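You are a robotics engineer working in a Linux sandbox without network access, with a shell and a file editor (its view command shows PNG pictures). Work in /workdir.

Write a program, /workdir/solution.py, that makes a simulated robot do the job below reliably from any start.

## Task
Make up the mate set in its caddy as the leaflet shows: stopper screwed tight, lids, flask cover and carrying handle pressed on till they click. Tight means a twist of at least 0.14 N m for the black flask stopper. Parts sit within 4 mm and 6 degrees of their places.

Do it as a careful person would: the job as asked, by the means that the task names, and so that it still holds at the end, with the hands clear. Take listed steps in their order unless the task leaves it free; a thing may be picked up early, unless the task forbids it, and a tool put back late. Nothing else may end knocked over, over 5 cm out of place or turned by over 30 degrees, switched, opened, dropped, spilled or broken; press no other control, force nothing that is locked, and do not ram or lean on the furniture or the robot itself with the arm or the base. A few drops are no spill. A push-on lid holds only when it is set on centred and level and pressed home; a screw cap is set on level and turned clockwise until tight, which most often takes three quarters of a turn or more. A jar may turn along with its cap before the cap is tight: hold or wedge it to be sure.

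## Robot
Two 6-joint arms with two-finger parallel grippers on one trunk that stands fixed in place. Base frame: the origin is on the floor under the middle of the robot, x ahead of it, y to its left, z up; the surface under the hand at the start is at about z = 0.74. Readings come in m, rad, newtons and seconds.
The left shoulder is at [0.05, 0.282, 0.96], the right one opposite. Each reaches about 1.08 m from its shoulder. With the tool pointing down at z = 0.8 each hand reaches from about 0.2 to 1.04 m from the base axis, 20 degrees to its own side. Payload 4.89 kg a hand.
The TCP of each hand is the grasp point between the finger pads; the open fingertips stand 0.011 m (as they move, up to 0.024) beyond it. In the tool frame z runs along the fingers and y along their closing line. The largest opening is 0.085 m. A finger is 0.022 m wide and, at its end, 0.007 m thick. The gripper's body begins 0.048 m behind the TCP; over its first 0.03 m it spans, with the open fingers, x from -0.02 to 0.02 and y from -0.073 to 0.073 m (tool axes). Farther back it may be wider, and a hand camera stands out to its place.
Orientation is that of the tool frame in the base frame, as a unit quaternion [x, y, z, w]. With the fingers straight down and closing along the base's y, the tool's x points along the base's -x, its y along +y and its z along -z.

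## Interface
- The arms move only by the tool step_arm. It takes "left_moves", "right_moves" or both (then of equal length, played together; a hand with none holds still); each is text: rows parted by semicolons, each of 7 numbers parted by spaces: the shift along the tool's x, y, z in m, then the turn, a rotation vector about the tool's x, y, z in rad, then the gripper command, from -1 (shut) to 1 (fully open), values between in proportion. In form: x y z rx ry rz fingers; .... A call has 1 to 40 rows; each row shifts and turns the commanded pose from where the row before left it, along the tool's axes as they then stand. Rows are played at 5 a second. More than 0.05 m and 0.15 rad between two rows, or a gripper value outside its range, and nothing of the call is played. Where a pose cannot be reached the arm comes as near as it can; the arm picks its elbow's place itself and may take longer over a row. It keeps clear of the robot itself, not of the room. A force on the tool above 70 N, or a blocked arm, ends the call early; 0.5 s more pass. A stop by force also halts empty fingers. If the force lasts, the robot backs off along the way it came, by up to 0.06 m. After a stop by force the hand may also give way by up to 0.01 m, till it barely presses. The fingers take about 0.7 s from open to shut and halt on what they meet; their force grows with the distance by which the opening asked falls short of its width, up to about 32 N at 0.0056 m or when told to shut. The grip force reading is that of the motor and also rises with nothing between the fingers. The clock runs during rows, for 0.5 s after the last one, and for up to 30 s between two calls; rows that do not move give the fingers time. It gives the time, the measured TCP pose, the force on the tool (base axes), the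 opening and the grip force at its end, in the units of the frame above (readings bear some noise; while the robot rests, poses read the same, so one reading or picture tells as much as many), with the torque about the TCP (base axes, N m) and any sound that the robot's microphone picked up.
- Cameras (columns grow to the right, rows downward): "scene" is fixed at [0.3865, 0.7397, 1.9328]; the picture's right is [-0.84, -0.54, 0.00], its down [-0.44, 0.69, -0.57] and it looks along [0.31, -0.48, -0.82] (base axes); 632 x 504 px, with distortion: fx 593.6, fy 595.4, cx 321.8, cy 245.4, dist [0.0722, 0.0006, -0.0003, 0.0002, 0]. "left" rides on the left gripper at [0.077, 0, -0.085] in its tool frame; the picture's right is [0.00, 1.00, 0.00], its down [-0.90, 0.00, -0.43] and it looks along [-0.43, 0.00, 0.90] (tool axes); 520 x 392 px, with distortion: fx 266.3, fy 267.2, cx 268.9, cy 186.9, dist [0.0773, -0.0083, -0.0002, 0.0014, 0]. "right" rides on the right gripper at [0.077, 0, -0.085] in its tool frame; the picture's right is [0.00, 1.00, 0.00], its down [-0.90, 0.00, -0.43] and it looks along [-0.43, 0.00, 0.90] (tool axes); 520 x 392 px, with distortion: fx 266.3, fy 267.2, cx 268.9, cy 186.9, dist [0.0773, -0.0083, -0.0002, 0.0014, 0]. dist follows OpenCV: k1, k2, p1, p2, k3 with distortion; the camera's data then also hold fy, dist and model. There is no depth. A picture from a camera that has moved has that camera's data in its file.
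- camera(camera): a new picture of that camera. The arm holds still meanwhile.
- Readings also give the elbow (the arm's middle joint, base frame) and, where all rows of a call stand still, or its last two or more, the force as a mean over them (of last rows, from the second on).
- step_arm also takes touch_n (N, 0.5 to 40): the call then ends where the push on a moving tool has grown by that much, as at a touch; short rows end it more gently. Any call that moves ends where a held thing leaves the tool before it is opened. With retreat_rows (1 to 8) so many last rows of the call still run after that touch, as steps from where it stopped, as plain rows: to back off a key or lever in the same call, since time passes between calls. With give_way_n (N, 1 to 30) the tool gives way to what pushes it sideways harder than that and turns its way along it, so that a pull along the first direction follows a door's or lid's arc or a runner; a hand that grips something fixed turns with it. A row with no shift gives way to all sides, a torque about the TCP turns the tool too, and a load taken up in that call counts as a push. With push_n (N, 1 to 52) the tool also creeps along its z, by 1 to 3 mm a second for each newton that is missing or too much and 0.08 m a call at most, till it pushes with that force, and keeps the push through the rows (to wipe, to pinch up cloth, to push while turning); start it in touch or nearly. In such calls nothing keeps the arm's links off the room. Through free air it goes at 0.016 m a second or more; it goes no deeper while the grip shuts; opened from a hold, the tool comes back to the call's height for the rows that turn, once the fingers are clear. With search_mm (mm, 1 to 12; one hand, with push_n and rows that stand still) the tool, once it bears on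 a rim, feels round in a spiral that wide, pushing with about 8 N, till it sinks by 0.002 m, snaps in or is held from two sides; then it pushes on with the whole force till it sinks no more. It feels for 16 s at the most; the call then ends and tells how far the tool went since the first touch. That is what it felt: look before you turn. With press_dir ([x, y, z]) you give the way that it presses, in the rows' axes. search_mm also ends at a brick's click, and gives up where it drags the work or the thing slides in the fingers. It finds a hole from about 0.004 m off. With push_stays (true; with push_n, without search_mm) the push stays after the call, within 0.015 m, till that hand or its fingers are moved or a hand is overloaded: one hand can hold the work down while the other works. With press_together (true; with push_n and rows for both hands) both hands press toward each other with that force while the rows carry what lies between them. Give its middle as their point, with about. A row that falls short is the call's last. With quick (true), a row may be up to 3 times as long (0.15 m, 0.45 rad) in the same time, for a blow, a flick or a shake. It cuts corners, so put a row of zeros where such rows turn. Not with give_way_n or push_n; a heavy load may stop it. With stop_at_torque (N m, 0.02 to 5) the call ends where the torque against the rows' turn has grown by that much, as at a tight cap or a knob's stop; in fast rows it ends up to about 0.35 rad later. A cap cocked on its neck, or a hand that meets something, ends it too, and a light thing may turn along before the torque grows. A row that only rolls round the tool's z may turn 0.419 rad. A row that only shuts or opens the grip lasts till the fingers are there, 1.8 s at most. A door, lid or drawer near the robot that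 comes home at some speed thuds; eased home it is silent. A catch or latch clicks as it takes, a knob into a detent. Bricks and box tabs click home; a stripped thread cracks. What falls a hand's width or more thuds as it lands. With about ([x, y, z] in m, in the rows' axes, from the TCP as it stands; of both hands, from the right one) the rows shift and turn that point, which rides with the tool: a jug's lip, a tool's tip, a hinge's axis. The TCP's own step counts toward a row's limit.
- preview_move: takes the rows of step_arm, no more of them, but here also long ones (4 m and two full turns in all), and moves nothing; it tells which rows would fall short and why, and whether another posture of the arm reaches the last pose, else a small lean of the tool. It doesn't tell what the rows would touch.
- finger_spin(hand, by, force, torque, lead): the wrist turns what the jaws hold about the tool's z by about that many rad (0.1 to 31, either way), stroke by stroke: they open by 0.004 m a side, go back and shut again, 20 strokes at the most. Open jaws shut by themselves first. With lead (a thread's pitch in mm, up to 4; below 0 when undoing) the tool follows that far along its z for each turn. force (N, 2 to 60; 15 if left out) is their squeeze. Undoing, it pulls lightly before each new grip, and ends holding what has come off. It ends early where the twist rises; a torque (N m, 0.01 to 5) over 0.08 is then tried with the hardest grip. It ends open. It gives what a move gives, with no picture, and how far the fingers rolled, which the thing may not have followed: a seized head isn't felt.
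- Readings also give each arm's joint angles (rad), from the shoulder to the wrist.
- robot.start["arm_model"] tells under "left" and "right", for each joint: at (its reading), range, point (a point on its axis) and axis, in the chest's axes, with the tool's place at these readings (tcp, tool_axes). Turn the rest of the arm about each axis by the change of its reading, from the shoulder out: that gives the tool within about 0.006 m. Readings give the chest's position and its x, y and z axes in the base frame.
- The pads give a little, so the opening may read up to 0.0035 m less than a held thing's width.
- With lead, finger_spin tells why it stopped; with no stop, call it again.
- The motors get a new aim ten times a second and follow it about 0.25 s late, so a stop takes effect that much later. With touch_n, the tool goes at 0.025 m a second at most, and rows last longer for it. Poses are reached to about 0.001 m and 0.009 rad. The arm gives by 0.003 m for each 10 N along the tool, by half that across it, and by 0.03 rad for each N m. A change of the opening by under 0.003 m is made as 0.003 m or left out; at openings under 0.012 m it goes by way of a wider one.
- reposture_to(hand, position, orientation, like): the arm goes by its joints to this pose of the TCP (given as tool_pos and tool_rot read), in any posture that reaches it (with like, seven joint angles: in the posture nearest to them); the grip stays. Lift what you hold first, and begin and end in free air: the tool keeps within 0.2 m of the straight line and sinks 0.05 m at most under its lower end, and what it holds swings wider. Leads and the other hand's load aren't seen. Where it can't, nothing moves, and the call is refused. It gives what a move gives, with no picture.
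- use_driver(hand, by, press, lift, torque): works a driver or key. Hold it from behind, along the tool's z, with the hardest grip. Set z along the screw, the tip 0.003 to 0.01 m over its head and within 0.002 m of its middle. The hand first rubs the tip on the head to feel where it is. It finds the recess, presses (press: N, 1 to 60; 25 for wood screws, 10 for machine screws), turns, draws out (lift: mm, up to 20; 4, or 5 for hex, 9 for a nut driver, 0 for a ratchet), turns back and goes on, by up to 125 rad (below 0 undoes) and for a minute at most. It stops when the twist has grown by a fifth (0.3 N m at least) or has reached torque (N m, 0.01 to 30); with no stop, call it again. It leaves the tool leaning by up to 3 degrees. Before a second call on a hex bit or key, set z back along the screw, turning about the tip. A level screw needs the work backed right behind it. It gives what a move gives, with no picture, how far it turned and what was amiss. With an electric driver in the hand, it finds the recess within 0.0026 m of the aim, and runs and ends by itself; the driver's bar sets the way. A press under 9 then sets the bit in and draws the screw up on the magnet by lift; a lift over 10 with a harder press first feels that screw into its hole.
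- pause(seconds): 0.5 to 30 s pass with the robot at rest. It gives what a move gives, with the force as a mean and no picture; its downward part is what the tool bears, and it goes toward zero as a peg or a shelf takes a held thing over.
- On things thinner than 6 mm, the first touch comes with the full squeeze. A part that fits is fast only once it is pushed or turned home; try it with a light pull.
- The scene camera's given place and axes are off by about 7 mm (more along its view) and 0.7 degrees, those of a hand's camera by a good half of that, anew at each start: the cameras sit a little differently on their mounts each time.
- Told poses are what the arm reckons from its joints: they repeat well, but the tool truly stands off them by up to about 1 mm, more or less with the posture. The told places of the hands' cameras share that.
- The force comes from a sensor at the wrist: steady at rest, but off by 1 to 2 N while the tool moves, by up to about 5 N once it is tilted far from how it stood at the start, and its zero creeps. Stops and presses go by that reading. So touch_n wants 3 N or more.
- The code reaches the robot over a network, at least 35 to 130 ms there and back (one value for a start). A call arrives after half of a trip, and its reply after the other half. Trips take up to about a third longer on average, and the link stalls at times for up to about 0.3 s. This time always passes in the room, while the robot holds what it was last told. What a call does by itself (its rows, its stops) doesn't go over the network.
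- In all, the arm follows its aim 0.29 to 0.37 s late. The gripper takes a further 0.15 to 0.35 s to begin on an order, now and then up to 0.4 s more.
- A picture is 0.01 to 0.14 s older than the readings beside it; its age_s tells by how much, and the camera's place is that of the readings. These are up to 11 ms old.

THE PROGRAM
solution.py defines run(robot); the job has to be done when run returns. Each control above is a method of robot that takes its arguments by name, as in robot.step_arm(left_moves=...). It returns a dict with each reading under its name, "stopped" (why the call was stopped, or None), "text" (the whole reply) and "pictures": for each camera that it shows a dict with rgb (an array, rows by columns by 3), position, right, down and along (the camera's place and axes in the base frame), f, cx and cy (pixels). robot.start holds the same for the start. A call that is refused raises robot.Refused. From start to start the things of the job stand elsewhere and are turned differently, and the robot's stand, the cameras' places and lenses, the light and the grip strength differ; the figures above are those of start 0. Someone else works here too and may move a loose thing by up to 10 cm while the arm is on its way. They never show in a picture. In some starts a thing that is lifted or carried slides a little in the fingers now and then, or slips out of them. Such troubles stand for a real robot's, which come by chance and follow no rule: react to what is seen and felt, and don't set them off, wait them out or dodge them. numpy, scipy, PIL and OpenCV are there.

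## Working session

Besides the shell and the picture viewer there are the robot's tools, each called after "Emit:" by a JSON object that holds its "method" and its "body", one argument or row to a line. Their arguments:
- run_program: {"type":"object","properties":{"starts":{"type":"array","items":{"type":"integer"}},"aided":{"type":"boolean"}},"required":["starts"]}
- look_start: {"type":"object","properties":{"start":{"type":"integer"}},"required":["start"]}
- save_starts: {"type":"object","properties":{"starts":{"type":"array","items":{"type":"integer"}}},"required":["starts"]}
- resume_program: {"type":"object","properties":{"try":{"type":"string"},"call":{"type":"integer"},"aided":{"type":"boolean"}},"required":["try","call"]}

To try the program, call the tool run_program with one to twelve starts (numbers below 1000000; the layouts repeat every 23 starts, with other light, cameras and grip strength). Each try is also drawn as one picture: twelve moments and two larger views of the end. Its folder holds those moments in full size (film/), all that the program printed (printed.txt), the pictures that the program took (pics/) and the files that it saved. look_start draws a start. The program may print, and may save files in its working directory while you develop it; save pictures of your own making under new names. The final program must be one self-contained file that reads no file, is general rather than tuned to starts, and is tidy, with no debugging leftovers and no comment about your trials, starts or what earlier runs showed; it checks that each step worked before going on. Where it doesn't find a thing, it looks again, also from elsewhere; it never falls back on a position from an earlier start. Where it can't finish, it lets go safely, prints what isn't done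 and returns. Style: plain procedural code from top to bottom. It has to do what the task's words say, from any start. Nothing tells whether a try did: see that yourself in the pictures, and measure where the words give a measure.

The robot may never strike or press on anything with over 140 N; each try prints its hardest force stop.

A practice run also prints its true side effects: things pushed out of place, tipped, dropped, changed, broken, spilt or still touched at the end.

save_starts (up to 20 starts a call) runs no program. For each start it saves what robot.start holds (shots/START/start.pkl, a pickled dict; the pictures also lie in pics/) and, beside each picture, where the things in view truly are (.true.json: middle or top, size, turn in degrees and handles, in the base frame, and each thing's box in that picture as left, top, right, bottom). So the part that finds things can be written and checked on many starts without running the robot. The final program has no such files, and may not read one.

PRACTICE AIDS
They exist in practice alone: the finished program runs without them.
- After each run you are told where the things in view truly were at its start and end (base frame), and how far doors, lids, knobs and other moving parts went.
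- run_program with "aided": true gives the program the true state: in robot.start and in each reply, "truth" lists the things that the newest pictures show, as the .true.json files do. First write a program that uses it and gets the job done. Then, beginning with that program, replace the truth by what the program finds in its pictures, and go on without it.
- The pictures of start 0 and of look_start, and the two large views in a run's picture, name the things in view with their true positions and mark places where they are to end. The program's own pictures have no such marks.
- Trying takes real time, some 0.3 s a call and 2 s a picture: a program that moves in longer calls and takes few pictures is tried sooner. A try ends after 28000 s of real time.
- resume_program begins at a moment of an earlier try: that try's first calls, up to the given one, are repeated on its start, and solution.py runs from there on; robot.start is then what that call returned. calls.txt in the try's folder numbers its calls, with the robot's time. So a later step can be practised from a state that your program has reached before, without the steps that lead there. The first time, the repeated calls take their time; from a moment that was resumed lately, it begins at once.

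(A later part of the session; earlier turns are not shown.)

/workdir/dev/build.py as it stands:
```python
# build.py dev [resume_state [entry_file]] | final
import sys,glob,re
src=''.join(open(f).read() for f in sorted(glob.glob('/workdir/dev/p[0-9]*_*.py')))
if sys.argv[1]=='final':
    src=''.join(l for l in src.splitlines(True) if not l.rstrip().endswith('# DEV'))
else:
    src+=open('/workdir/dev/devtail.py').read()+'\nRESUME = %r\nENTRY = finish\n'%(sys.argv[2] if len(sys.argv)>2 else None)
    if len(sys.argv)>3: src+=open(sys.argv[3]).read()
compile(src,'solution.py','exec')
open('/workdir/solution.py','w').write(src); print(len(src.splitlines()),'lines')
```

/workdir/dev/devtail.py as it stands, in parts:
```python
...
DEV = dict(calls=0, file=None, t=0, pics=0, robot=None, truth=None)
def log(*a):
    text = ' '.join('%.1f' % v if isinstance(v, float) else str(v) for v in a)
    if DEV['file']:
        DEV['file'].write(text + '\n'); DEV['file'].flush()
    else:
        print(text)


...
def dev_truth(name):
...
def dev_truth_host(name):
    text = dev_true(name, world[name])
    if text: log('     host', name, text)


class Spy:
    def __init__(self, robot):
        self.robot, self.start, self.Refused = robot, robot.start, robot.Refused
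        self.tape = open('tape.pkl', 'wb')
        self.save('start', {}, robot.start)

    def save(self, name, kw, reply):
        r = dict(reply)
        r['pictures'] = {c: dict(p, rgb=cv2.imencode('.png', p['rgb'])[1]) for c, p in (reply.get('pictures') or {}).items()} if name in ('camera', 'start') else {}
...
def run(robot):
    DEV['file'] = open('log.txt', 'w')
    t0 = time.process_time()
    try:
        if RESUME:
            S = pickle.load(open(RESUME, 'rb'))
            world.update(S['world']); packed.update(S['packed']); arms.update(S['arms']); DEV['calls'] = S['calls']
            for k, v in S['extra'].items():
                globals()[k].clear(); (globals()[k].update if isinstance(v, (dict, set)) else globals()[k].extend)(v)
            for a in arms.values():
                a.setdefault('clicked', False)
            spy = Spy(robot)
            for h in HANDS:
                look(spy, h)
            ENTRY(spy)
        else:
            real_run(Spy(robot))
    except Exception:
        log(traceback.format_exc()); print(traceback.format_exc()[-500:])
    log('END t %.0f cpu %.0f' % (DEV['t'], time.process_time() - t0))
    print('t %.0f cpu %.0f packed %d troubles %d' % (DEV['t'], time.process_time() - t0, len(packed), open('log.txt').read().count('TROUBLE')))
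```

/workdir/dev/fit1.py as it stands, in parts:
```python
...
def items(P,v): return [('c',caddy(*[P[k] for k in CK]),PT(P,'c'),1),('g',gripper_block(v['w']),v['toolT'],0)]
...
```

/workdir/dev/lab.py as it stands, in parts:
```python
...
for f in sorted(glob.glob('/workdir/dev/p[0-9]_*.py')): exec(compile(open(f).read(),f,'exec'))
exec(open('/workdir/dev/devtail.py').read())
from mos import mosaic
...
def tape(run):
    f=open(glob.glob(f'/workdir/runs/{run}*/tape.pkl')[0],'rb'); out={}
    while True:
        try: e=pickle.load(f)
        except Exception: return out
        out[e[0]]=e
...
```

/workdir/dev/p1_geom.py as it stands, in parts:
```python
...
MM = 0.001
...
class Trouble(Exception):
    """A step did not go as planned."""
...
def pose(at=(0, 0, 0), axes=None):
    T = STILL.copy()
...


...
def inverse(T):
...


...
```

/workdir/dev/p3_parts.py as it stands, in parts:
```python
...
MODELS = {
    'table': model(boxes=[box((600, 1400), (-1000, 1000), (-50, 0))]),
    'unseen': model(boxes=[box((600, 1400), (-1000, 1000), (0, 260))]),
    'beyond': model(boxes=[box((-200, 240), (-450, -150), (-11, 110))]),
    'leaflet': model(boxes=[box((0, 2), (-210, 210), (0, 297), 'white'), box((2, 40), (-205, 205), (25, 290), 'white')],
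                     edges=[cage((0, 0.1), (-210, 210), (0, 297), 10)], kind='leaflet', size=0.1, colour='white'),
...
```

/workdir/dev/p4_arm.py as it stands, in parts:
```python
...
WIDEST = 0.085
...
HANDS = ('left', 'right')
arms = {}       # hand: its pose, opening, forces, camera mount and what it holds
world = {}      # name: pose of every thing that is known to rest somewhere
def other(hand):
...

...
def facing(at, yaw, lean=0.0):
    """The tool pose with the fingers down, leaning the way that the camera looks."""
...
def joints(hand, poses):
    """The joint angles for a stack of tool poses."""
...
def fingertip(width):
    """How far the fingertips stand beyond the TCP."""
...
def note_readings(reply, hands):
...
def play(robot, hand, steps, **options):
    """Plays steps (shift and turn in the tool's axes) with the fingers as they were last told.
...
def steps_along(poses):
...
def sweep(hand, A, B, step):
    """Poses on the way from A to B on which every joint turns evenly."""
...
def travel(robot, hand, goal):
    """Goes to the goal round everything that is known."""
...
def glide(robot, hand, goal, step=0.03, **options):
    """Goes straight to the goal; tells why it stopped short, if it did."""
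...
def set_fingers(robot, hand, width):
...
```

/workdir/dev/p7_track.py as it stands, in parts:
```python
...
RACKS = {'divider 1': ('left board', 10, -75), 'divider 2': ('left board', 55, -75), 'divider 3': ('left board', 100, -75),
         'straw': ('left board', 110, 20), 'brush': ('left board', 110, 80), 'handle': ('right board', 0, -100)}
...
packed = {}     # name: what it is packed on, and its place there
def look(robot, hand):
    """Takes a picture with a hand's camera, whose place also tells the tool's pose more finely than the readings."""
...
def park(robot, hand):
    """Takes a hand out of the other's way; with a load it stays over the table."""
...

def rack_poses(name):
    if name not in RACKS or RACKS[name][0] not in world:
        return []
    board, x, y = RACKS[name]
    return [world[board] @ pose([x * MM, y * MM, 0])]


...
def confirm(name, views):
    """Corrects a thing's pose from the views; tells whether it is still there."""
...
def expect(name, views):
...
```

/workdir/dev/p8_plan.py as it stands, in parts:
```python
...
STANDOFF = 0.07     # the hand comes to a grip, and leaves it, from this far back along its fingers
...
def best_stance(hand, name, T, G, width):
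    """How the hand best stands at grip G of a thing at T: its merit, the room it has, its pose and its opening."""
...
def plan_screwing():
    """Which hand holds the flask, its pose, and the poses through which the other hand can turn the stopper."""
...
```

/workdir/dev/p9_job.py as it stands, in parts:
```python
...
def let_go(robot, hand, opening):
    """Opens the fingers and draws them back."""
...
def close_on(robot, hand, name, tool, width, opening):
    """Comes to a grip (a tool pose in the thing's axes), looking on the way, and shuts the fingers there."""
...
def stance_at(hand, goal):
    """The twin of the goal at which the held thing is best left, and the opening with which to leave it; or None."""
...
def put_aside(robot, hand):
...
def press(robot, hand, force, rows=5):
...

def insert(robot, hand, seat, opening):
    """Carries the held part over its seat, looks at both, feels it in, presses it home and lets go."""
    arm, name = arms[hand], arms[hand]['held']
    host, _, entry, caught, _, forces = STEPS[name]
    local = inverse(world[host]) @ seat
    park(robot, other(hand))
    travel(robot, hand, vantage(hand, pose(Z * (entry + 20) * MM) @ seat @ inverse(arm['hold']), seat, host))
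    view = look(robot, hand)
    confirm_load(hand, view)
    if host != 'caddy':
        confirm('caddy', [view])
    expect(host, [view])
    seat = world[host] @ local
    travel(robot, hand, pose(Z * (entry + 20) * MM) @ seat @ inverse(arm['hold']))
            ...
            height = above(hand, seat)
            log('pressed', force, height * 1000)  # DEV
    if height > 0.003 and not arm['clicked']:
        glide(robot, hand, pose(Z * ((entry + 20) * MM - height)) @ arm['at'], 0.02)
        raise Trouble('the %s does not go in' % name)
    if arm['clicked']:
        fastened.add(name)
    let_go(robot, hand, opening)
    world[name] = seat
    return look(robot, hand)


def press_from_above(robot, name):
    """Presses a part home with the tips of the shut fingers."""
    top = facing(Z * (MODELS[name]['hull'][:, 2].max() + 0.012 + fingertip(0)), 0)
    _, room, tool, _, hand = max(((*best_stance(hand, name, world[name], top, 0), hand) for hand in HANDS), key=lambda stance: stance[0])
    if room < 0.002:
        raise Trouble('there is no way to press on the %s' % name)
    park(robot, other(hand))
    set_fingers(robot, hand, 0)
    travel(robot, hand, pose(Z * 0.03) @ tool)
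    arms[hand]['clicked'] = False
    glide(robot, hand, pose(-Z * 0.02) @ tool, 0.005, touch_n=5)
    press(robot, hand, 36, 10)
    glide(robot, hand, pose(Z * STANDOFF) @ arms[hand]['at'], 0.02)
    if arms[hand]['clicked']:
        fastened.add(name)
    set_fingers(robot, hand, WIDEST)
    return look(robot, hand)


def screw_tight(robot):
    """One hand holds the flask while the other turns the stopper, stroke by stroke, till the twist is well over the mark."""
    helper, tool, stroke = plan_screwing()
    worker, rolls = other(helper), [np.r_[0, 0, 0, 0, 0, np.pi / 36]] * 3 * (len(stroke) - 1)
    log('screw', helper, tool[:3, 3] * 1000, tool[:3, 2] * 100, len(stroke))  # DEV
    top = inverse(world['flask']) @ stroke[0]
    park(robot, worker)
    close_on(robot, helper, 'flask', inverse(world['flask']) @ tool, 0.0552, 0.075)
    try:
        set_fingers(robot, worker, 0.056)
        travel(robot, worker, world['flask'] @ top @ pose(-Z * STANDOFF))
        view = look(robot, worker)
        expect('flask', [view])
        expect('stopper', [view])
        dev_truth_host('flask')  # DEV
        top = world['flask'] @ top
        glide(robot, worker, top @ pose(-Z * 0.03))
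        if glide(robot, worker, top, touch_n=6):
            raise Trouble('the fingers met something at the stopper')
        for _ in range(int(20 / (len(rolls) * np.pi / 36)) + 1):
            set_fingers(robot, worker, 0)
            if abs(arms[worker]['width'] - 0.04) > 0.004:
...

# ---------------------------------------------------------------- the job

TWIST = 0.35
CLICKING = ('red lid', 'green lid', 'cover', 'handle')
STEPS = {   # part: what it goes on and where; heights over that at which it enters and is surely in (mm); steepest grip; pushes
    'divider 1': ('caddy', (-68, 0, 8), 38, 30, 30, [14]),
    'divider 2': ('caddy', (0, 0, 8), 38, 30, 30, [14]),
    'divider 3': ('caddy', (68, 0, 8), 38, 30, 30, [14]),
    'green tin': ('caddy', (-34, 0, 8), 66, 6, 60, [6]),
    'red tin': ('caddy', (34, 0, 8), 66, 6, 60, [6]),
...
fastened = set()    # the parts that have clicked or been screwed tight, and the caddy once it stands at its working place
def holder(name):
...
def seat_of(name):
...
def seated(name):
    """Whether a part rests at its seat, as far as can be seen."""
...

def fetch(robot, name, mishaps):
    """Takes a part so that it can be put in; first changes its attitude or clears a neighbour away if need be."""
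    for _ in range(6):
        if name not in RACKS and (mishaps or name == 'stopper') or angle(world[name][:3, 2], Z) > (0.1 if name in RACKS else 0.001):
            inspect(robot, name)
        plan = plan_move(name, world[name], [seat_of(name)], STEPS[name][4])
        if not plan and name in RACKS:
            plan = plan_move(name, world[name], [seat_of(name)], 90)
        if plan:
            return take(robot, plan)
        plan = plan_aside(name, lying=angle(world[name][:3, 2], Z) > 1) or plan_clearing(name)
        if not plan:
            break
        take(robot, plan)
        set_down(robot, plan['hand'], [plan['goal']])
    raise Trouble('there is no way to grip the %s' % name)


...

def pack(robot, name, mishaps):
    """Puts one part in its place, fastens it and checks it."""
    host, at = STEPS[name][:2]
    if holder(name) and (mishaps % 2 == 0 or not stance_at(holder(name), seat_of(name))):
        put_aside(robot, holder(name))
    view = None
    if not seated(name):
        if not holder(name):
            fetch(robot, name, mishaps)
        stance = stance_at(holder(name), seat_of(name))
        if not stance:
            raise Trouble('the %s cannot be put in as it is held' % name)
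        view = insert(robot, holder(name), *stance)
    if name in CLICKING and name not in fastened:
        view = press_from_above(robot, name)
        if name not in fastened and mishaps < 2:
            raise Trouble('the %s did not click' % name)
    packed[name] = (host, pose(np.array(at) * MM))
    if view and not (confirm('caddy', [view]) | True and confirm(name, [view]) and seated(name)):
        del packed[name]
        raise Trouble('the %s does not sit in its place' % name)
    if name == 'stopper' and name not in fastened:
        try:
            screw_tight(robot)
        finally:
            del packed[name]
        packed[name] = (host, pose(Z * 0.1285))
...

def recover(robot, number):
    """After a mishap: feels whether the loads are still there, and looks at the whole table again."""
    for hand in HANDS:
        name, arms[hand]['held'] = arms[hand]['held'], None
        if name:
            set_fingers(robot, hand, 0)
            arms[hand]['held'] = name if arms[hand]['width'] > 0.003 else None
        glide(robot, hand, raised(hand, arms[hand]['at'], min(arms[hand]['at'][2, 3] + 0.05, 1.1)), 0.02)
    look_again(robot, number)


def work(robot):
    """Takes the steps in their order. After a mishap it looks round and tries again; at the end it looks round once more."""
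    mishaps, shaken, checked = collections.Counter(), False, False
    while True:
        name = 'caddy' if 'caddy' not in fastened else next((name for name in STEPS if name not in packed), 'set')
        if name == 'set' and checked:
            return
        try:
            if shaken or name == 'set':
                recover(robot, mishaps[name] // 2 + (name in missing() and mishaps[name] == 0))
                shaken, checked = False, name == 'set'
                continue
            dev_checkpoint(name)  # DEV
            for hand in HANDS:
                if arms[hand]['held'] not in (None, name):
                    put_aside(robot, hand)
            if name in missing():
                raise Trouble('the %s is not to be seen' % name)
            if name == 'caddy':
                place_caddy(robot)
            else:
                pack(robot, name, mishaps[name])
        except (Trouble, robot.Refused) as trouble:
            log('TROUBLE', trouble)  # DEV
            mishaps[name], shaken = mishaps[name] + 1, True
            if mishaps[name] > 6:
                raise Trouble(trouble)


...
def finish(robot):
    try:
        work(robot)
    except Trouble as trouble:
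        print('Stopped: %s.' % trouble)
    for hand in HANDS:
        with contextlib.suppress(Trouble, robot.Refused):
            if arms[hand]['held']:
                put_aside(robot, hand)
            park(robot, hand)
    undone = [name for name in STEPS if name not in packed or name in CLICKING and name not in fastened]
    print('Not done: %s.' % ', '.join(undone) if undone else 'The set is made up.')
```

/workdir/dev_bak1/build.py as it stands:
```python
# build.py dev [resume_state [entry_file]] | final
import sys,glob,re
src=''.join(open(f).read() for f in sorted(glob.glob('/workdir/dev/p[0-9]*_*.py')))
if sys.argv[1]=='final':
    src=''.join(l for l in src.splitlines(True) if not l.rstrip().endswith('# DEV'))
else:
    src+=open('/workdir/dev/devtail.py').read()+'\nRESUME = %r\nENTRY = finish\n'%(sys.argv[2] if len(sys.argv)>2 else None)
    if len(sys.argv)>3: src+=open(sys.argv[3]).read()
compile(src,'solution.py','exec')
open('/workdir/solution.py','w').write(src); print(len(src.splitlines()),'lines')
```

```bash
cd /workdir/dev; cat > st.py <<'EOF'
# st.py run call : writes /tmp/state.pkl = state at the last picture up to that call (grips from the tape)
exec(open('/workdir/dev/lab.py').read())
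tp=tape(sys.argv[1]); n=int(sys.argv[2]); S=[e[4] for k,e in tp.items() if k<=n and e[4]][-1]; S['calls']=n
for k,e in tp.items():
    for h in HANDS:
        if k<=n and h+'_moves' in e[2]: S['arms'][h]['grip']=float(e[2][h+'_moves'].split()[-1])
pickle.dump(S,open('/workdir/dev/state.pkl','wb'))
EOF
python - <<'EOF'
s=open('devtail.py').read()
s=s.replace("            spy = Spy(robot)\n","            spy = Spy(robot)\n            if 'left_tool_pos' in robot.start:\n                note_readings(robot.start, HANDS)\n")
open('devtail.py','w').write(s)
EOF
python st.py 014_start13 302; cat > e_tw.py <<'EOF'
def yaws():
    look(ROBOT, 'right')
    things = DEV['truth']['things'] if isinstance(DEV['truth'], dict) else DEV['truth']
    log('   truth', [(t['name'][-7:], t['yaw'], t.get('foot_top_z')) for t in things if ('flask' in t['name'] and 'cover' not in t['name'])])
def ENTRY(robot):
    global ROBOT; ROBOT = robot
    h = 'right'
    def roll(a, n=1, **k):
        play(robot, h, [np.r_[0, 0, 0, 0, 0, a]] * n + [np.zeros(6)] * 2, **k)
        log('roll %.2f' % (a * n), 'q %.1f' % np.degrees(joints(h, arms[h]['told'])[5]), 'twist %.2f' % arms[h]['twist'])
    yaws()
    roll(0.087, 10)
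    for _ in range(14):
        roll(0.05)
    yaws()
    roll(0.1, 5)
    yaws()
    for _ in range(10):
        roll(-0.03)
    yaws()
    roll(-0.1, 4)
    yaws()
EOF
python build.py dev /workdir/dev/state.pkl e_tw.py
```

```text
1929 lines
```

Emit:
{"method": "resume_program", "body": {
  "try": "014_start13",
  "call": 302,
  "aided": true
}}

```text
start 13: the program ran to its end; ended at 636 s after 34 calls; force stops 0; side effects: mate flask is still touched; mate stopper is still touched; picture: runs/015_start13/film.png
truly, at the start (base frame, m): mate caddy middle [0.818, 0.163, 0.768], turned -10.0 degrees; caddy divider middle [0.83, 0.38, 0.784], turned 0.0 degrees; caddy divider middle [0.875, 0.38, 0.784], turned 0.0 degrees; caddy divider middle [0.92, 0.38, 0.784], turned 0.0 degrees; slim blue flask middle [0.83, 0.499, 0.822], turned 78.0 degrees; small wooden mate middle [0.744, 0.343, 0.791], turned 45.0 degrees; steel mate straw middle [0.93, 0.475, 0.826], turned -90.0 degrees; straw brush middle [0.93, 0.535, 0.813], turned -90.0 degrees; green yerba tin middle [0.91, -0.054, 0.789], turned -133.0 degrees; white pourer middle [0.777, -0.08, 0.764], turned 129.0 degrees; red sugar tin middle [0.952, -0.174, 0.789], turned -139.0 degrees; white pourer middle [0.864, -0.21, 0.764], turned -6.0 degrees; black flask stopper middle [0.73, 0.455, 0.767], turned 180.0 degrees; steel flask cover middle [0.979, 0.415, 0.767], turned -63.0 degrees; green tin lid middle [0.656, -0.098, 0.767], turned 167.0 degrees; red tin lid middle [0.661, -0.212, 0.767], turned 90.0 degrees
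truly, at the end (base frame, m): mate caddy middle [0.702, 0.121, 0.768], turned 90.0 degrees; caddy divider middle [0.692, 0.053, 0.781], turned -90.0 degrees; caddy divider middle [0.691, 0.121, 0.781], turned -90.0 degrees; caddy divider middle [0.691, 0.189, 0.781], turned -90.0 degrees; slim blue flask middle [0.69, 0.02, 0.819], turned 35.0 degrees; small wooden mate middle [0.691, 0.223, 0.788], turned -42.0 degrees; steel mate straw middle [0.93, 0.475, 0.826], turned -90.0 degrees; straw brush middle [0.93, 0.535, 0.814], turned -90.0 degrees; green yerba tin middle [0.692, 0.089, 0.786], turned 85.0 degrees; white pourer middle [0.692, 0.156, 0.83], turned 143.0 degrees; red sugar tin middle [0.692, 0.156, 0.786], turned -14.0 degrees; white pourer middle [0.692, 0.09, 0.83], turned 172.0 degrees; black flask stopper middle [0.69, 0.02, 0.892], turned 180.0 degrees; steel flask cover middle [0.979, 0.415, 0.767], turned -63.0 degrees; green tin lid middle [0.656, -0.098, 0.767], turned 167.0 degrees; red tin lid middle [0.661, -0.212, 0.767], turned 90.0 degrees
t 636 cpu 0 packed 10 troubles 0
```

```bash
cd /workdir; cat runs/015_start13/log.txt | cut -c1-200
```

```text
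#303 pic left
#304 pic right
#305 pic right
   truth [('e flask', 43.0, [0.748, 0.89]), ('stopper', -117.0, [0.878, 0.907])]
roll 0.87 q -90.3 twist 0.00
roll 0.05 q -87.5 twist 0.02
roll 0.05 q -84.6 twist 0.01
roll 0.05 q -81.8 twist 0.01
roll 0.05 q -78.8 twist 0.02
roll 0.05 q -76.2 twist 0.02
roll 0.05 q -73.1 twist 0.07
roll 0.05 q -70.5 twist 0.09
roll 0.05 q -67.7 twist 0.10
roll 0.05 q -65.0 twist 0.13
roll 0.05 q -62.1 twist 0.18
roll 0.05 q -59.3 twist 0.21
roll 0.05 q -56.4 twist 0.24
roll 0.05 q -53.7 twist 0.24
roll 0.05 q -50.8 twist 0.25
#321 pic right
   truth [('e flask', 43.0, [0.748, 0.89]), ('stopper', 153.0, [0.877, 0.906])]
roll 0.50 q -22.6 twist 0.65
#323 pic right
   truth [('e flask', 32.0, [0.748, 0.89]), ('stopper', 141.0, [0.877, 0.906])]
roll -0.03 q -23.3 twist 0.19
roll -0.03 q -24.6 twist -0.18
roll -0.03 q -26.4 twist -0.27
roll -0.03 q -28.2 twist -0.24
roll -0.03 q -29.8 twist -0.15
roll -0.03 q -31.7 twist -0.09
roll -0.03 q -33.3 twist -0.06
roll -0.03 q -35.0 twist -0.08
roll -0.03 q -36.8 twist -0.19
roll -0.03 q -38.4 twist -0.15
#334 pic right
   truth [('e flask', 35.0, [0.748, 0.89]), ('stopper', 156.0, [0.878, 0.907])]
roll -0.40 q -61.6 twist -0.03
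#336 pic right
   truth [('e flask', 35.0, [0.748, 0.89]), ('stopper', 180.0, [0.878, 0.907])]
END t 636 cpu 0
```

```bash
cd /workdir/dev
python - <<'EOF'
s=open('p9_job.py').read()
old=s[s.index('def press_from_above('):s.index('# ---------------------------------------------------------------- the job')]
new='''def press_from_above(robot, name):
    """Presses a part with the tips of the shut fingers; tells whether it clicked."""
    top = facing(Z * (MODELS[name]['hull'][:, 2].max() + 0.012 + fingertip(0)), 0)
    stances = {hand: best_stance(hand, name, world[name], top, 0) for hand in HANDS}
    hand = max(HANDS, key=lambda hand: stances[hand][0])
    _, room, tool, _ = stances[hand]
    if room < 0.002:
        raise Trouble('there is no way to press on the %s' % name)
    park(robot, other(hand))
    set_fingers(robot, hand, 0)
    travel(robot, hand, pose(Z * 0.03) @ tool)
    arms[hand]['clicked'] = False
    glide(robot, hand, pose(-Z * 0.02) @ tool, 0.005, touch_n=5)
    press(robot, hand, 36, 10)
    glide(robot, hand, pose(Z * STANDOFF) @ arms[hand]['at'], 0.02)
    set_fingers(robot, hand, WIDEST)
    check_seated(name, look(robot, hand))
    return arms[hand]['clicked']


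def turn_stopper(robot, hand, top, span):
    """Turns the stopper in strokes of that span from the pose top, till it is snug, and then on in small steps."""
    arm, snug = arms[hand], False
    for _ in range(int(20 / span) + 3):
        set_fingers(robot, hand, 0)
        if abs(arm['width'] - 0.04) > 0.004:
            raise Trouble('the fingers did not get hold of the stopper')
        if snug:
            for _ in range(12):
                play(robot, hand, [np.r_[0, 0, 0, 0, 0, 0.07]] + [np.zeros(6)] * 2)
                log('twist', arm['twist'] * 100)  # DEV
                if arm['twist'] > 2.5 * TIGHT:
                    break
            if arm['twist'] > 1.5 * TIGHT:
                return
        rolls = [] if snug else [np.r_[0, 0, 0, 0, 0, span / 30]] * 30
        snug = bool(rolls and play(robot, hand, rolls, push_n=5, stop_at_torque=TIGHT)['stopped']) or arm['twist'] > TIGHT
        set_fingers(robot, hand, 0.056)
        play(robot, hand, steps_along(sweep(hand, arm['at'], top, 0.047)))
    raise Trouble('the stopper does not get tight')


def screw_tight(robot):
    """One hand holds the flask while the other screws the stopper in."""
    helper, tool, stroke = plan_screwing()
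    worker, flask = other(helper), world['flask']
    log('screw', helper, tool[:3, 3] * 1000, tool[:3, 2] * 100, len(stroke))  # DEV
    park(robot, worker)
    close_on(robot, helper, 'flask', inverse(flask) @ tool, 0.0552, 0.075)
    world['flask'] = flask
    try:
        set_fingers(robot, worker, 0.056)
        travel(robot, worker, stroke[0] @ pose(-Z * STANDOFF))
        view = look(robot, worker)
        expect('flask', [view])
        check_seated('stopper', view)
        dev_truth_host('flask')  # DEV
        top = pose((world['flask'] - flask)[:3, 3] * [1, 1, 0]) @ stroke[0]
        glide(robot, worker, top @ pose(-Z * 0.03))
        if glide(robot, worker, top, touch_n=6):
            raise Trouble('the fingers met something at the stopper')
        turn_stopper(robot, worker, top, (len(stroke) - 1) * np.pi / 12)
        fastened.add('stopper')
        packed['stopper'] = ('flask', pose(Z * 0.129))
        world['stopper'] = world['flask'] @ packed['stopper'][1]
    finally:
        let_go(robot, worker, 0.056)
        look(robot, worker)  # DEV
        dev_twist()  # DEV
        park(robot, worker)
        let_go(robot, helper, 0.075)


'''
s=s.replace(old,new)
s=s.replace("TWIST = 0.35\nCLICKING = ('red lid', 'green lid', 'cover', 'handle')","TIGHT = 0.14\nFASTENING = ('stopper', 'red lid', 'green lid', 'cover', 'handle')")
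old=s[s.index('def pack('):s.index('def recover(')]
new='''def pack(robot, name, mishaps):
    """Puts one part in its place, checks it and fastens it."""
    if holder(name) and (mishaps % 2 == 0 or not stance_at(holder(name), seat_of(name))):
        put_aside(robot, holder(name))
    if name not in packed and not seated(name):
        if not holder(name):
            fetch(robot, name, mishaps)
        insert(robot, holder(name))
    packed.setdefault(name, (STEPS[name][0], pose(np.array(STEPS[name][1]) * MM)))
    if name == 'stopper' and name not in fastened:
        screw_tight(robot)
    elif name in FASTENING and name not in fastened:
        if not press_from_above(robot, name) and mishaps < 2:
            raise Trouble('the %s did not click' % name)
        fastened.add(name)
    dev_truth(name)  # DEV


'''
s=s.replace(old,new)
s=s.replace('''def insert(robot, hand, seat, opening):
    """Carries the held part over its seat, looks at both, feels it in, presses it home and lets go."""
    arm, name = arms[hand], arms[hand]['held']
    host, _, entry, caught, _, forces = STEPS[name]
    local = inverse(world[host]) @ seat
''','''def insert(robot, hand):
    """Carries the held part over its seat, looks at both, feels it in, presses it home, lets go and looks again."""
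    arm, name = arms[hand], arms[hand]['held']
    host, at, entry, caught, _, forces = STEPS[name]
    seat, opening = stance_at(hand, seat_of(name)) or (None, None)
    if seat is None:
        raise Trouble('the %s cannot be put in as it is held' % name)
    local = inverse(world[host]) @ seat
''')
s=s.replace('''    world[name] = seat
    return look(robot, hand)
''','''    world[name], packed[name] = seat, (host, pose(np.array(at) * MM))
    check_seated(name, look(robot, hand))
''')
s=s.replace('''def fetch(''','''def check_seated(name, view):
    confirm('caddy', [view])
    if not confirm(name, [view]) or not seated(name):
        del packed[name]
        raise Trouble('the %s does not sit in its place' % name)


def undone():
    return [name for name in STEPS if name not in packed or name in FASTENING and name not in fastened]


def fetch(''')
s=s.replace("next((name for name in STEPS if name not in packed), 'set')","(undone() + ['set'])[0]")
s=s.replace('''    undone = [name for name in STEPS if name not in packed or name in CLICKING and name not in fastened]
    print('Not done: %s.' % ', '.join(undone) if undone else 'The set is made up.')''','''    print('Not done: %s.' % ', '.join(undone()) if undone() else 'The set is made up.')''')
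s=s.replace("        if not holder(name):\n            fetch(robot, name, mishaps)","        fastened.discard(name)\n        if not holder(name):\n            fetch(robot, name, mishaps)")
open('p9_job.py','w').write(s)
s=open('p7_track.py').read()
s=s.replace('''def rack_poses(name):
    if name not in RACKS or RACKS[name][0] not in world:
        return []
    board, x, y = RACKS[name]
    return [world[board] @ pose([x * MM, y * MM, 0])]
''','''def usual_poses(name):
    """Where a thing would be in its rack, and in its seat."""
    places = [(RACKS[name][0], (*RACKS[name][1:], 0))] if name in RACKS else []
    places += [STEPS[name][:2]] if name in STEPS and fastened else []
    return [world[host] @ pose(np.array(at) * MM) for host, at in places if host in world]
''').replace('rack_poses(name)','usual_poses(name)')
open('p7_track.py','w').write(s)
s=open('devtail.py').read()
s=s.replace('''class Spy:''','''def dev_twist():
    things = DEV['truth']['things'] if isinstance(DEV['truth'], dict) else DEV['truth']
    log('   truth', [(t['name'][-7:], t['yaw'], t.get('foot_top_z')) for t in things or () if ('flask' in t['name'] and 'cover' not in t['name'])])


class Spy:''')
open('devtail.py','w').write(s)
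EOF
python build.py dev
```

```text
1930 lines
```

Emit:
{"method": "run_program", "body": {
  "starts": [49,51,54,55,60,63],
  "aided": true
}}

```text
start 49: the program ran to its end; ended at 1803 s after 794 calls; force stops 0; side effects: none; picture: runs/016_start49/film.png
truly, at the start (base frame, m): mate caddy middle [0.849, 0.025, 0.768], turned 178.0 degrees; caddy divider middle [0.826, 0.176, 0.784], turned 8.0 degrees; caddy divider middle [0.871, 0.182, 0.784], turned 8.0 degrees; caddy divider middle [0.916, 0.188, 0.784], turned 8.0 degrees; slim blue flask middle [0.827, 0.341, 0.822], turned -168.0 degrees; small wooden mate middle [0.743, 0.162, 0.791], turned -82.0 degrees; steel mate straw middle [0.912, 0.284, 0.826], turned -82.0 degrees; straw brush middle [0.904, 0.343, 0.813], turned -82.0 degrees; green yerba tin middle [0.871, -0.302, 0.789], turned 83.0 degrees; white pourer middle [0.996, -0.185, 0.753], turned 137.0 degrees; red sugar tin middle [0.91, -0.39, 0.789], turned -90.0 degrees; white pourer middle [1.005, -0.36, 0.76], turned 145.0 degrees; black flask stopper middle [0.746, 0.265, 0.765], turned 87.0 degrees; steel flask cover middle [0.725, 0.374, 0.769], turned 97.0 degrees; green tin lid middle [0.672, -0.236, 0.764], turned -173.0 degrees; red tin lid middle [0.653, -0.393, 0.765], turned -110.0 degrees
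truly, at the end (base frame, m): mate caddy middle [0.751, -0.05, 0.768], turned 73.0 degrees; caddy divider middle [0.721, -0.112, 0.781], turned -107.0 degrees; caddy divider middle [0.742, -0.047, 0.781], turned -107.0 degrees; caddy divider middle [0.762, 0.018, 0.781], turned -107.0 degrees; slim blue flask middle [0.822, 0.295, 0.822], turned -176.0 degrees; small wooden mate middle [0.771, 0.049, 0.788], turned -175.0 degrees; steel mate straw middle [0.912, 0.284, 0.826], turned -82.0 degrees; straw brush middle [0.904, 0.343, 0.813], turned -82.0 degrees; green yerba tin middle [0.731, -0.078, 0.786], turned 159.0 degrees; white pourer middle [0.732, -0.078, 0.83], turned -80.0 degrees; red sugar tin middle [0.755, -0.014, 0.786], turned 120.0 degrees; black flask stopper middle [0.822, 0.295, 0.895], turned 50.0 degrees; steel flask cover middle [0.725, 0.374, 0.769], turned 97.0 degrees; green tin lid middle [0.672, -0.236, 0.764], turned -173.0 degrees; red tin lid middle [0.755, -0.014, 0.831], turned -85.0 degrees; carrying handle middle [0.83, -0.47, 0.858], turned 0.0 degrees
Stopped: the fingers did not get hold of the divider 1.
Not done: divider 1, divider 2, divider 3, green tin, red tin, mate, flask, stopper, pourer 1, pourer 2, red lid, green lid, cover, straw, brush, handle.
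t 1802 cpu 155 packed 0 troubles 14

start 51: the program ran to its end; ended at 1113 s after 516 calls; force stops 0; side effects: none; picture: runs/016_start51/film.png
truly, at the start (base frame, m): mate caddy middle [0.778, 0.148, 0.768], turned 91.0 degrees; caddy divider middle [0.83, 0.38, 0.784], turned 0.0 degrees; caddy divider middle [0.875, 0.38, 0.784], turned 0.0 degrees; caddy divider middle [0.92, 0.38, 0.784], turned 0.0 degrees; slim blue flask middle [0.878, 0.557, 0.822], turned 86.0 degrees; small wooden mate middle [0.746, 0.41, 0.791], turned 151.0 degrees; steel mate straw middle [0.93, 0.475, 0.826], turned -90.0 degrees; straw brush middle [0.93, 0.535, 0.813], turned -90.0 degrees; green yerba tin middle [1.003, 0.009, 0.778], turned -87.0 degrees; white pourer middle [0.883, -0.029, 0.758], turned -34.0 degrees; red sugar tin middle [0.923, -0.119, 0.789], turned 101.0 degrees; white pourer middle [1.012, -0.161, 0.755], turned -77.0 degrees; black flask stopper middle [0.829, 0.451, 0.765], turned -86.0 degrees; steel flask cover middle [0.731, 0.548, 0.771], turned 92.0 degrees; green tin lid middle [0.677, -0.09, 0.769], turned 8.0 degrees; red tin lid middle [0.74, -0.19, 0.769], turned 180.0 degrees
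truly, at the end (base frame, m): mate caddy middle [0.7, 0.12, 0.768], turned 90.0 degrees; caddy divider middle [0.69, 0.053, 0.781], turned -90.0 degrees; caddy divider middle [0.69, 0.12, 0.781], turned -90.0 degrees; caddy divider middle [0.689, 0.189, 0.781], turned -90.0 degrees; slim blue flask middle [0.689, 0.02, 0.819], turned 57.0 degrees; small wooden mate middle [0.689, 0.22, 0.788], turned 46.0 degrees; steel mate straw middle [0.93, 0.475, 0.826], turned -90.0 degrees; straw brush middle [0.93, 0.535, 0.814], turned -90.0 degrees; green yerba tin middle [0.689, 0.085, 0.786], turned -158.0 degrees; white pourer middle [0.883, -0.029, 0.758], turned -34.0 degrees; red sugar tin middle [0.69, 0.154, 0.786], turned 138.0 degrees; white pourer middle [1.012, -0.161, 0.755], turned -77.0 degrees; black flask stopper middle [0.689, 0.02, 0.892], turned -97.0 degrees; steel flask cover middle [0.731, 0.548, 0.771], turned 92.0 degrees; green tin lid middle [0.677, -0.09, 0.769], turned 8.0 degrees; red tin lid middle [0.74, -0.19, 0.769], turned 180.0 degrees
Stopped: there is no way to grip the pourer 1.
Not done: pourer 1, pourer 2, red lid, green lid, cover, straw, brush, handle.
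t 1113 cpu 60 packed 8 troubles 8

start 54: the program ran to its end; ended at 503 s after 246 calls; force stops 0; side effects: mate divider is still touched; picture: runs/016_start54/film.png
truly, at the start (base frame, m): mate caddy middle [0.833, -0.042, 0.768], turned -158.0 degrees; caddy divider middle [0.825, 0.189, 0.784], turned -3.0 degrees; caddy divider middle [0.87, 0.186, 0.784], turned -3.0 degrees; caddy divider middle [0.915, 0.184, 0.784], turned -3.0 degrees; slim blue flask middle [0.866, 0.376, 0.822], turned 0.0 degrees; small wooden mate middle [0.742, 0.166, 0.791], turned -18.0 degrees; steel mate straw middle [0.93, 0.278, 0.826], turned -93.0 degrees; straw brush middle [0.934, 0.338, 0.813], turned -93.0 degrees; green yerba tin middle [0.942, -0.226, 0.784], turned 135.0 degrees; white pourer middle [0.768, -0.291, 0.764], turned 149.0 degrees; red sugar tin middle [0.927, -0.371, 0.789], turned 2.0 degrees; white pourer middle [0.825, -0.39, 0.764], turned -90.0 degrees; black flask stopper middle [0.777, 0.274, 0.765], turned -160.0 degrees; steel flask cover middle [0.673, 0.345, 0.768], turned -1.0 degrees; green tin lid middle [0.669, -0.26, 0.765], turned -124.0 degrees; red tin lid middle [0.726, -0.391, 0.769], turned -59.0 degrees
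truly, at the end (base frame, m): mate caddy middle [0.725, -0.054, 0.768], turned -107.0 degrees; caddy divider middle [0.756, 0.008, 0.781], turned 73.0 degrees; caddy divider middle [0.731, 0.501, 1.079], turned 0.0 degrees; caddy divider middle [0.915, 0.184, 0.784], turned -3.0 degrees; slim blue flask middle [0.866, 0.376, 0.822], turned 0.0 degrees; small wooden mate middle [0.742, 0.166, 0.791], turned -18.0 degrees; steel mate straw middle [0.93, 0.278, 0.826], turned -93.0 degrees; straw brush middle [0.934, 0.338, 0.813], turned -93.0 degrees; green yerba tin middle [0.942, -0.226, 0.784], turned 135.0 degrees; white pourer middle [0.768, -0.291, 0.764], turned 149.0 degrees; red sugar tin middle [0.927, -0.371, 0.789], turned 2.0 degrees; white pourer middle [0.825, -0.39, 0.764], turned -90.0 degrees; black flask stopper middle [0.777, 0.274, 0.765], turned -160.0 degrees; steel flask cover middle [0.673, 0.345, 0.768], turned -1.0 degrees; green tin lid middle [0.669, -0.26, 0.765], turned -124.0 degrees; red tin lid middle [0.726, -0.391, 0.769], turned -59.0 degrees
Stopped: there is no free way for the left hand.
Not done: divider 2, divider 3, green tin, red tin, mate, flask, stopper, pourer 1, pourer 2, red lid, green lid, cover, straw, brush, handle.
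t 503 cpu 35 packed 1 troubles 7

start 55: the program ran to its end; ended at 755 s after 339 calls; force stops 0; side effects: none; picture: runs/016_start55/film.png
truly, at the start (base frame, m): mate caddy middle [0.799, -0.063, 0.768], turned -7.0 degrees; caddy divider middle [0.823, 0.183, 0.784], turned 2.0 degrees; caddy divider middle [0.868, 0.185, 0.784], turned 2.0 degrees; caddy divider middle [0.913, 0.186, 0.784], turned 2.0 degrees; slim blue flask middle [0.851, 0.367, 0.822], turned -36.0 degrees; small wooden mate middle [0.704, 0.158, 0.791], turned -134.0 degrees; steel mate straw middle [0.92, 0.281, 0.826], turned -88.0 degrees; straw brush middle [0.918, 0.341, 0.813], turned -88.0 degrees; green yerba tin middle [0.895, -0.276, 0.789], turned 85.0 degrees; white pourer middle [0.894, -0.354, 0.764], turned -90.0 degrees; red sugar tin middle [0.976, -0.39, 0.789], turned -37.0 degrees; white pourer middle [0.999, -0.245, 0.759], turned -125.0 degrees; black flask stopper middle [0.967, 0.23, 0.754], turned -179.0 degrees; steel flask cover middle [0.747, 0.396, 0.767], turned 54.0 degrees; green tin lid middle [0.659, -0.278, 0.767], turned -65.0 degrees; red tin lid middle [0.719, -0.386, 0.769], turned 48.0 degrees
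truly, at the end (base frame, m): mate caddy middle [0.753, -0.052, 0.768], turned 73.0 degrees; caddy divider middle [0.722, -0.113, 0.781], turned -107.0 degrees; caddy divider middle [0.743, -0.048, 0.781], turned -107.0 degrees; caddy divider middle [0.783, 0.256, 0.754], turned 38.0 degrees; slim blue flask middle [0.851, 0.367, 0.822], turned -36.0 degrees; small wooden mate middle [0.704, 0.158, 0.791], turned -134.0 degrees; steel mate straw middle [0.92, 0.281, 0.826], turned -88.0 degrees; straw brush middle [0.918, 0.341, 0.813], turned -88.0 degrees; green yerba tin middle [0.895, -0.276, 0.789], turned 85.0 degrees; white pourer middle [0.894, -0.354, 0.764], turned -90.0 degrees; red sugar tin middle [0.976, -0.39, 0.789], turned -37.0 degrees; white pourer middle [0.999, -0.245, 0.759], turned -125.0 degrees; black flask stopper middle [0.967, 0.23, 0.754], turned -179.0 degrees; steel flask cover middle [0.747, 0.396, 0.767], turned 54.0 degrees; green tin lid middle [0.659, -0.278, 0.767], turned -65.0 degrees; red tin lid middle [0.719, -0.386, 0.769], turned 48.0 degrees
Stopped: the fingers did not get hold of the divider 3.
Not done: divider 3, green tin, red tin, mate, flask, stopper, pourer 1, pourer 2, red lid, green lid, cover, straw, brush, handle.
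t 755 cpu 45 packed 2 troubles 7

start 60: the program ran to its end; ended at 1819 s after 890 calls; force stops 0; side effects: none; picture: runs/016_start60/film.png
truly, at the start (base frame, m): mate caddy middle [0.826, 0.131, 0.768], turned -13.0 degrees; caddy divider middle [0.83, 0.33, 0.784], turned 0.0 degrees; caddy divider middle [0.875, 0.33, 0.784], turned 0.0 degrees; caddy divider middle [0.92, 0.33, 0.784], turned 0.0 degrees; slim blue flask middle [0.87, 0.504, 0.822], turned -79.0 degrees; small wooden mate middle [0.713, 0.33, 0.791], turned -96.0 degrees; steel mate straw middle [0.93, 0.425, 0.826], turned -90.0 degrees; straw brush middle [0.93, 0.485, 0.813], turned -90.0 degrees; green yerba tin middle [0.944, -0.077, 0.784], turned 123.0 degrees; white pourer middle [0.817, -0.127, 0.764], turned -6.0 degrees; red sugar tin middle [0.999, -0.197, 0.785], turned -141.0 degrees; white pourer middle [0.813, -0.236, 0.764], turned -92.0 degrees; black flask stopper middle [0.644, 0.461, 0.76], turned -90.0 degrees; steel flask cover middle [0.785, 0.495, 0.771], turned -165.0 degrees; green tin lid middle [0.668, -0.098, 0.766], turned 178.0 degrees; red tin lid middle [0.728, -0.232, 0.769], turned 178.0 degrees
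truly, at the end (base frame, m): mate caddy middle [0.71, 0.088, 0.768], turned -73.0 degrees; caddy divider middle [0.7, 0.156, 0.781], turned -73.0 degrees; caddy divider middle [0.72, 0.091, 0.781], turned -73.0 degrees; caddy divider middle [0.74, 0.026, 0.781], turned -73.0 degrees; slim blue flask middle [0.819, 0.189, 0.811], turned -40.0 degrees; small wooden mate middle [0.751, -0.006, 0.788], turned -167.0 degrees; steel mate straw middle [0.93, 0.425, 0.826], turned -90.0 degrees; straw brush middle [0.93, 0.485, 0.814], turned -90.0 degrees; green yerba tin middle [0.71, 0.125, 0.786], turned -87.0 degrees; white pourer middle [0.71, 0.125, 0.83], turned 70.0 degrees; red sugar tin middle [0.73, 0.058, 0.786], turned -69.0 degrees; white pourer middle [0.851, -0.216, 0.764], turned -94.0 degrees; black flask stopper middle [0.819, 0.189, 0.884], turned -114.0 degrees; steel flask cover middle [0.785, 0.495, 0.771], turned -165.0 degrees; green tin lid middle [0.668, -0.098, 0.766], turned 178.0 degrees; red tin lid middle [0.728, -0.232, 0.769], turned 178.0 degrees
e "solution.py", line 1796, in dev_verdict
    r = np.degrees(axes[:3, :3].T @ Rotation.from_matrix(B[:3, :3] @ A[:3, :3].T).as_rotvec())
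                                    ~~~~~~~~~~~~~~~~~~~~^^^^^^^^^^^^^^^^^^^^^^^^^
  File "scipy/spatial/transform/_rotation.pyx", line 1143, in scipy.spatial.transform._rotation.Rotation.from_matrix
ValueError: Non-positive determinant (left-handed or null coordinate frame) in rotation matrix 0: [[  0.    0.6   0.7]
 [  0.6 102.8 117.2]
 [  0.7 117.2 133.5]].

t 1819 cpu 130 packed 3 troubles 9

start 63: the program ran to its end; ended at 1670 s after 744 calls; force stops 0; side effects: none; picture: runs/016_start63/film.png
truly, at the start (base frame, m): mate caddy middle [0.795, 0.007, 0.768], turned 9.0 degrees; caddy divider middle [0.83, 0.226, 0.784], turned 0.0 degrees; caddy divider middle [0.875, 0.226, 0.784], turned 0.0 degrees; caddy divider middle [0.92, 0.226, 0.784], turned 0.0 degrees; slim blue flask middle [0.846, 0.409, 0.822], turned -168.0 degrees; small wooden mate middle [0.745, 0.185, 0.791], turned -77.0 degrees; steel mate straw middle [0.93, 0.321, 0.826], turned -90.0 degrees; straw brush middle [0.93, 0.381, 0.813], turned -90.0 degrees; green yerba tin middle [0.891, -0.208, 0.789], turned -122.0 degrees; white pourer middle [1.01, -0.198, 0.758], turned 75.0 degrees; red sugar tin middle [1.021, -0.33, 0.783], turned -17.0 degrees; white pourer middle [0.825, -0.34, 0.764], turned -90.0 degrees; black flask stopper middle [0.794, 0.313, 0.765], turned 5.0 degrees; steel flask cover middle [0.675, 0.443, 0.766], turned -18.0 degrees; green tin lid middle [0.703, -0.233, 0.769], turned -84.0 degrees; red tin lid middle [0.657, -0.338, 0.766], turned -101.0 degrees
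truly, at the end (base frame, m): mate caddy middle [0.729, -0.016, 0.768], turned -98.0 degrees; caddy divider middle [0.75, 0.05, 0.781], turned -98.0 degrees; caddy divider middle [0.74, -0.017, 0.781], turned -98.0 degrees; caddy divider middle [0.73, -0.084, 0.781], turned -98.0 degrees; slim blue flask middle [0.753, 0.084, 0.819], turned 158.0 degrees; small wooden mate middle [0.725, -0.118, 0.788], turned -167.0 degrees; steel mate straw middle [0.93, 0.321, 0.826], turned -90.0 degrees; straw brush middle [0.93, 0.381, 0.814], turned -90.0 degrees; green yerba tin middle [0.746, 0.019, 0.786], turned -41.0 degrees; white pourer middle [0.746, 0.019, 0.83], turned 86.0 degrees; red sugar tin middle [0.736, -0.051, 0.786], turned 104.0 degrees; white pourer middle [0.737, -0.051, 0.83], turned -30.0 degrees; black flask stopper middle [0.753, 0.084, 0.892], turned -23.0 degrees; steel flask cover middle [0.675, 0.443, 0.766], turned -18.0 degrees; green tin lid middle [0.703, -0.233, 0.769], turned -84.0 degrees; red tin lid middle [0.793, -0.321, 0.769], turned -117.0 degrees
Stopped: the divider 1 is not to be seen.
Not done: divider 1, divider 2, divider 3, green tin, red tin, mate, flask, pourer 1, pourer 2, red lid, green lid, cover, straw, brush, handle.
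t 1670 cpu 156 packed 1 troubles 13
```

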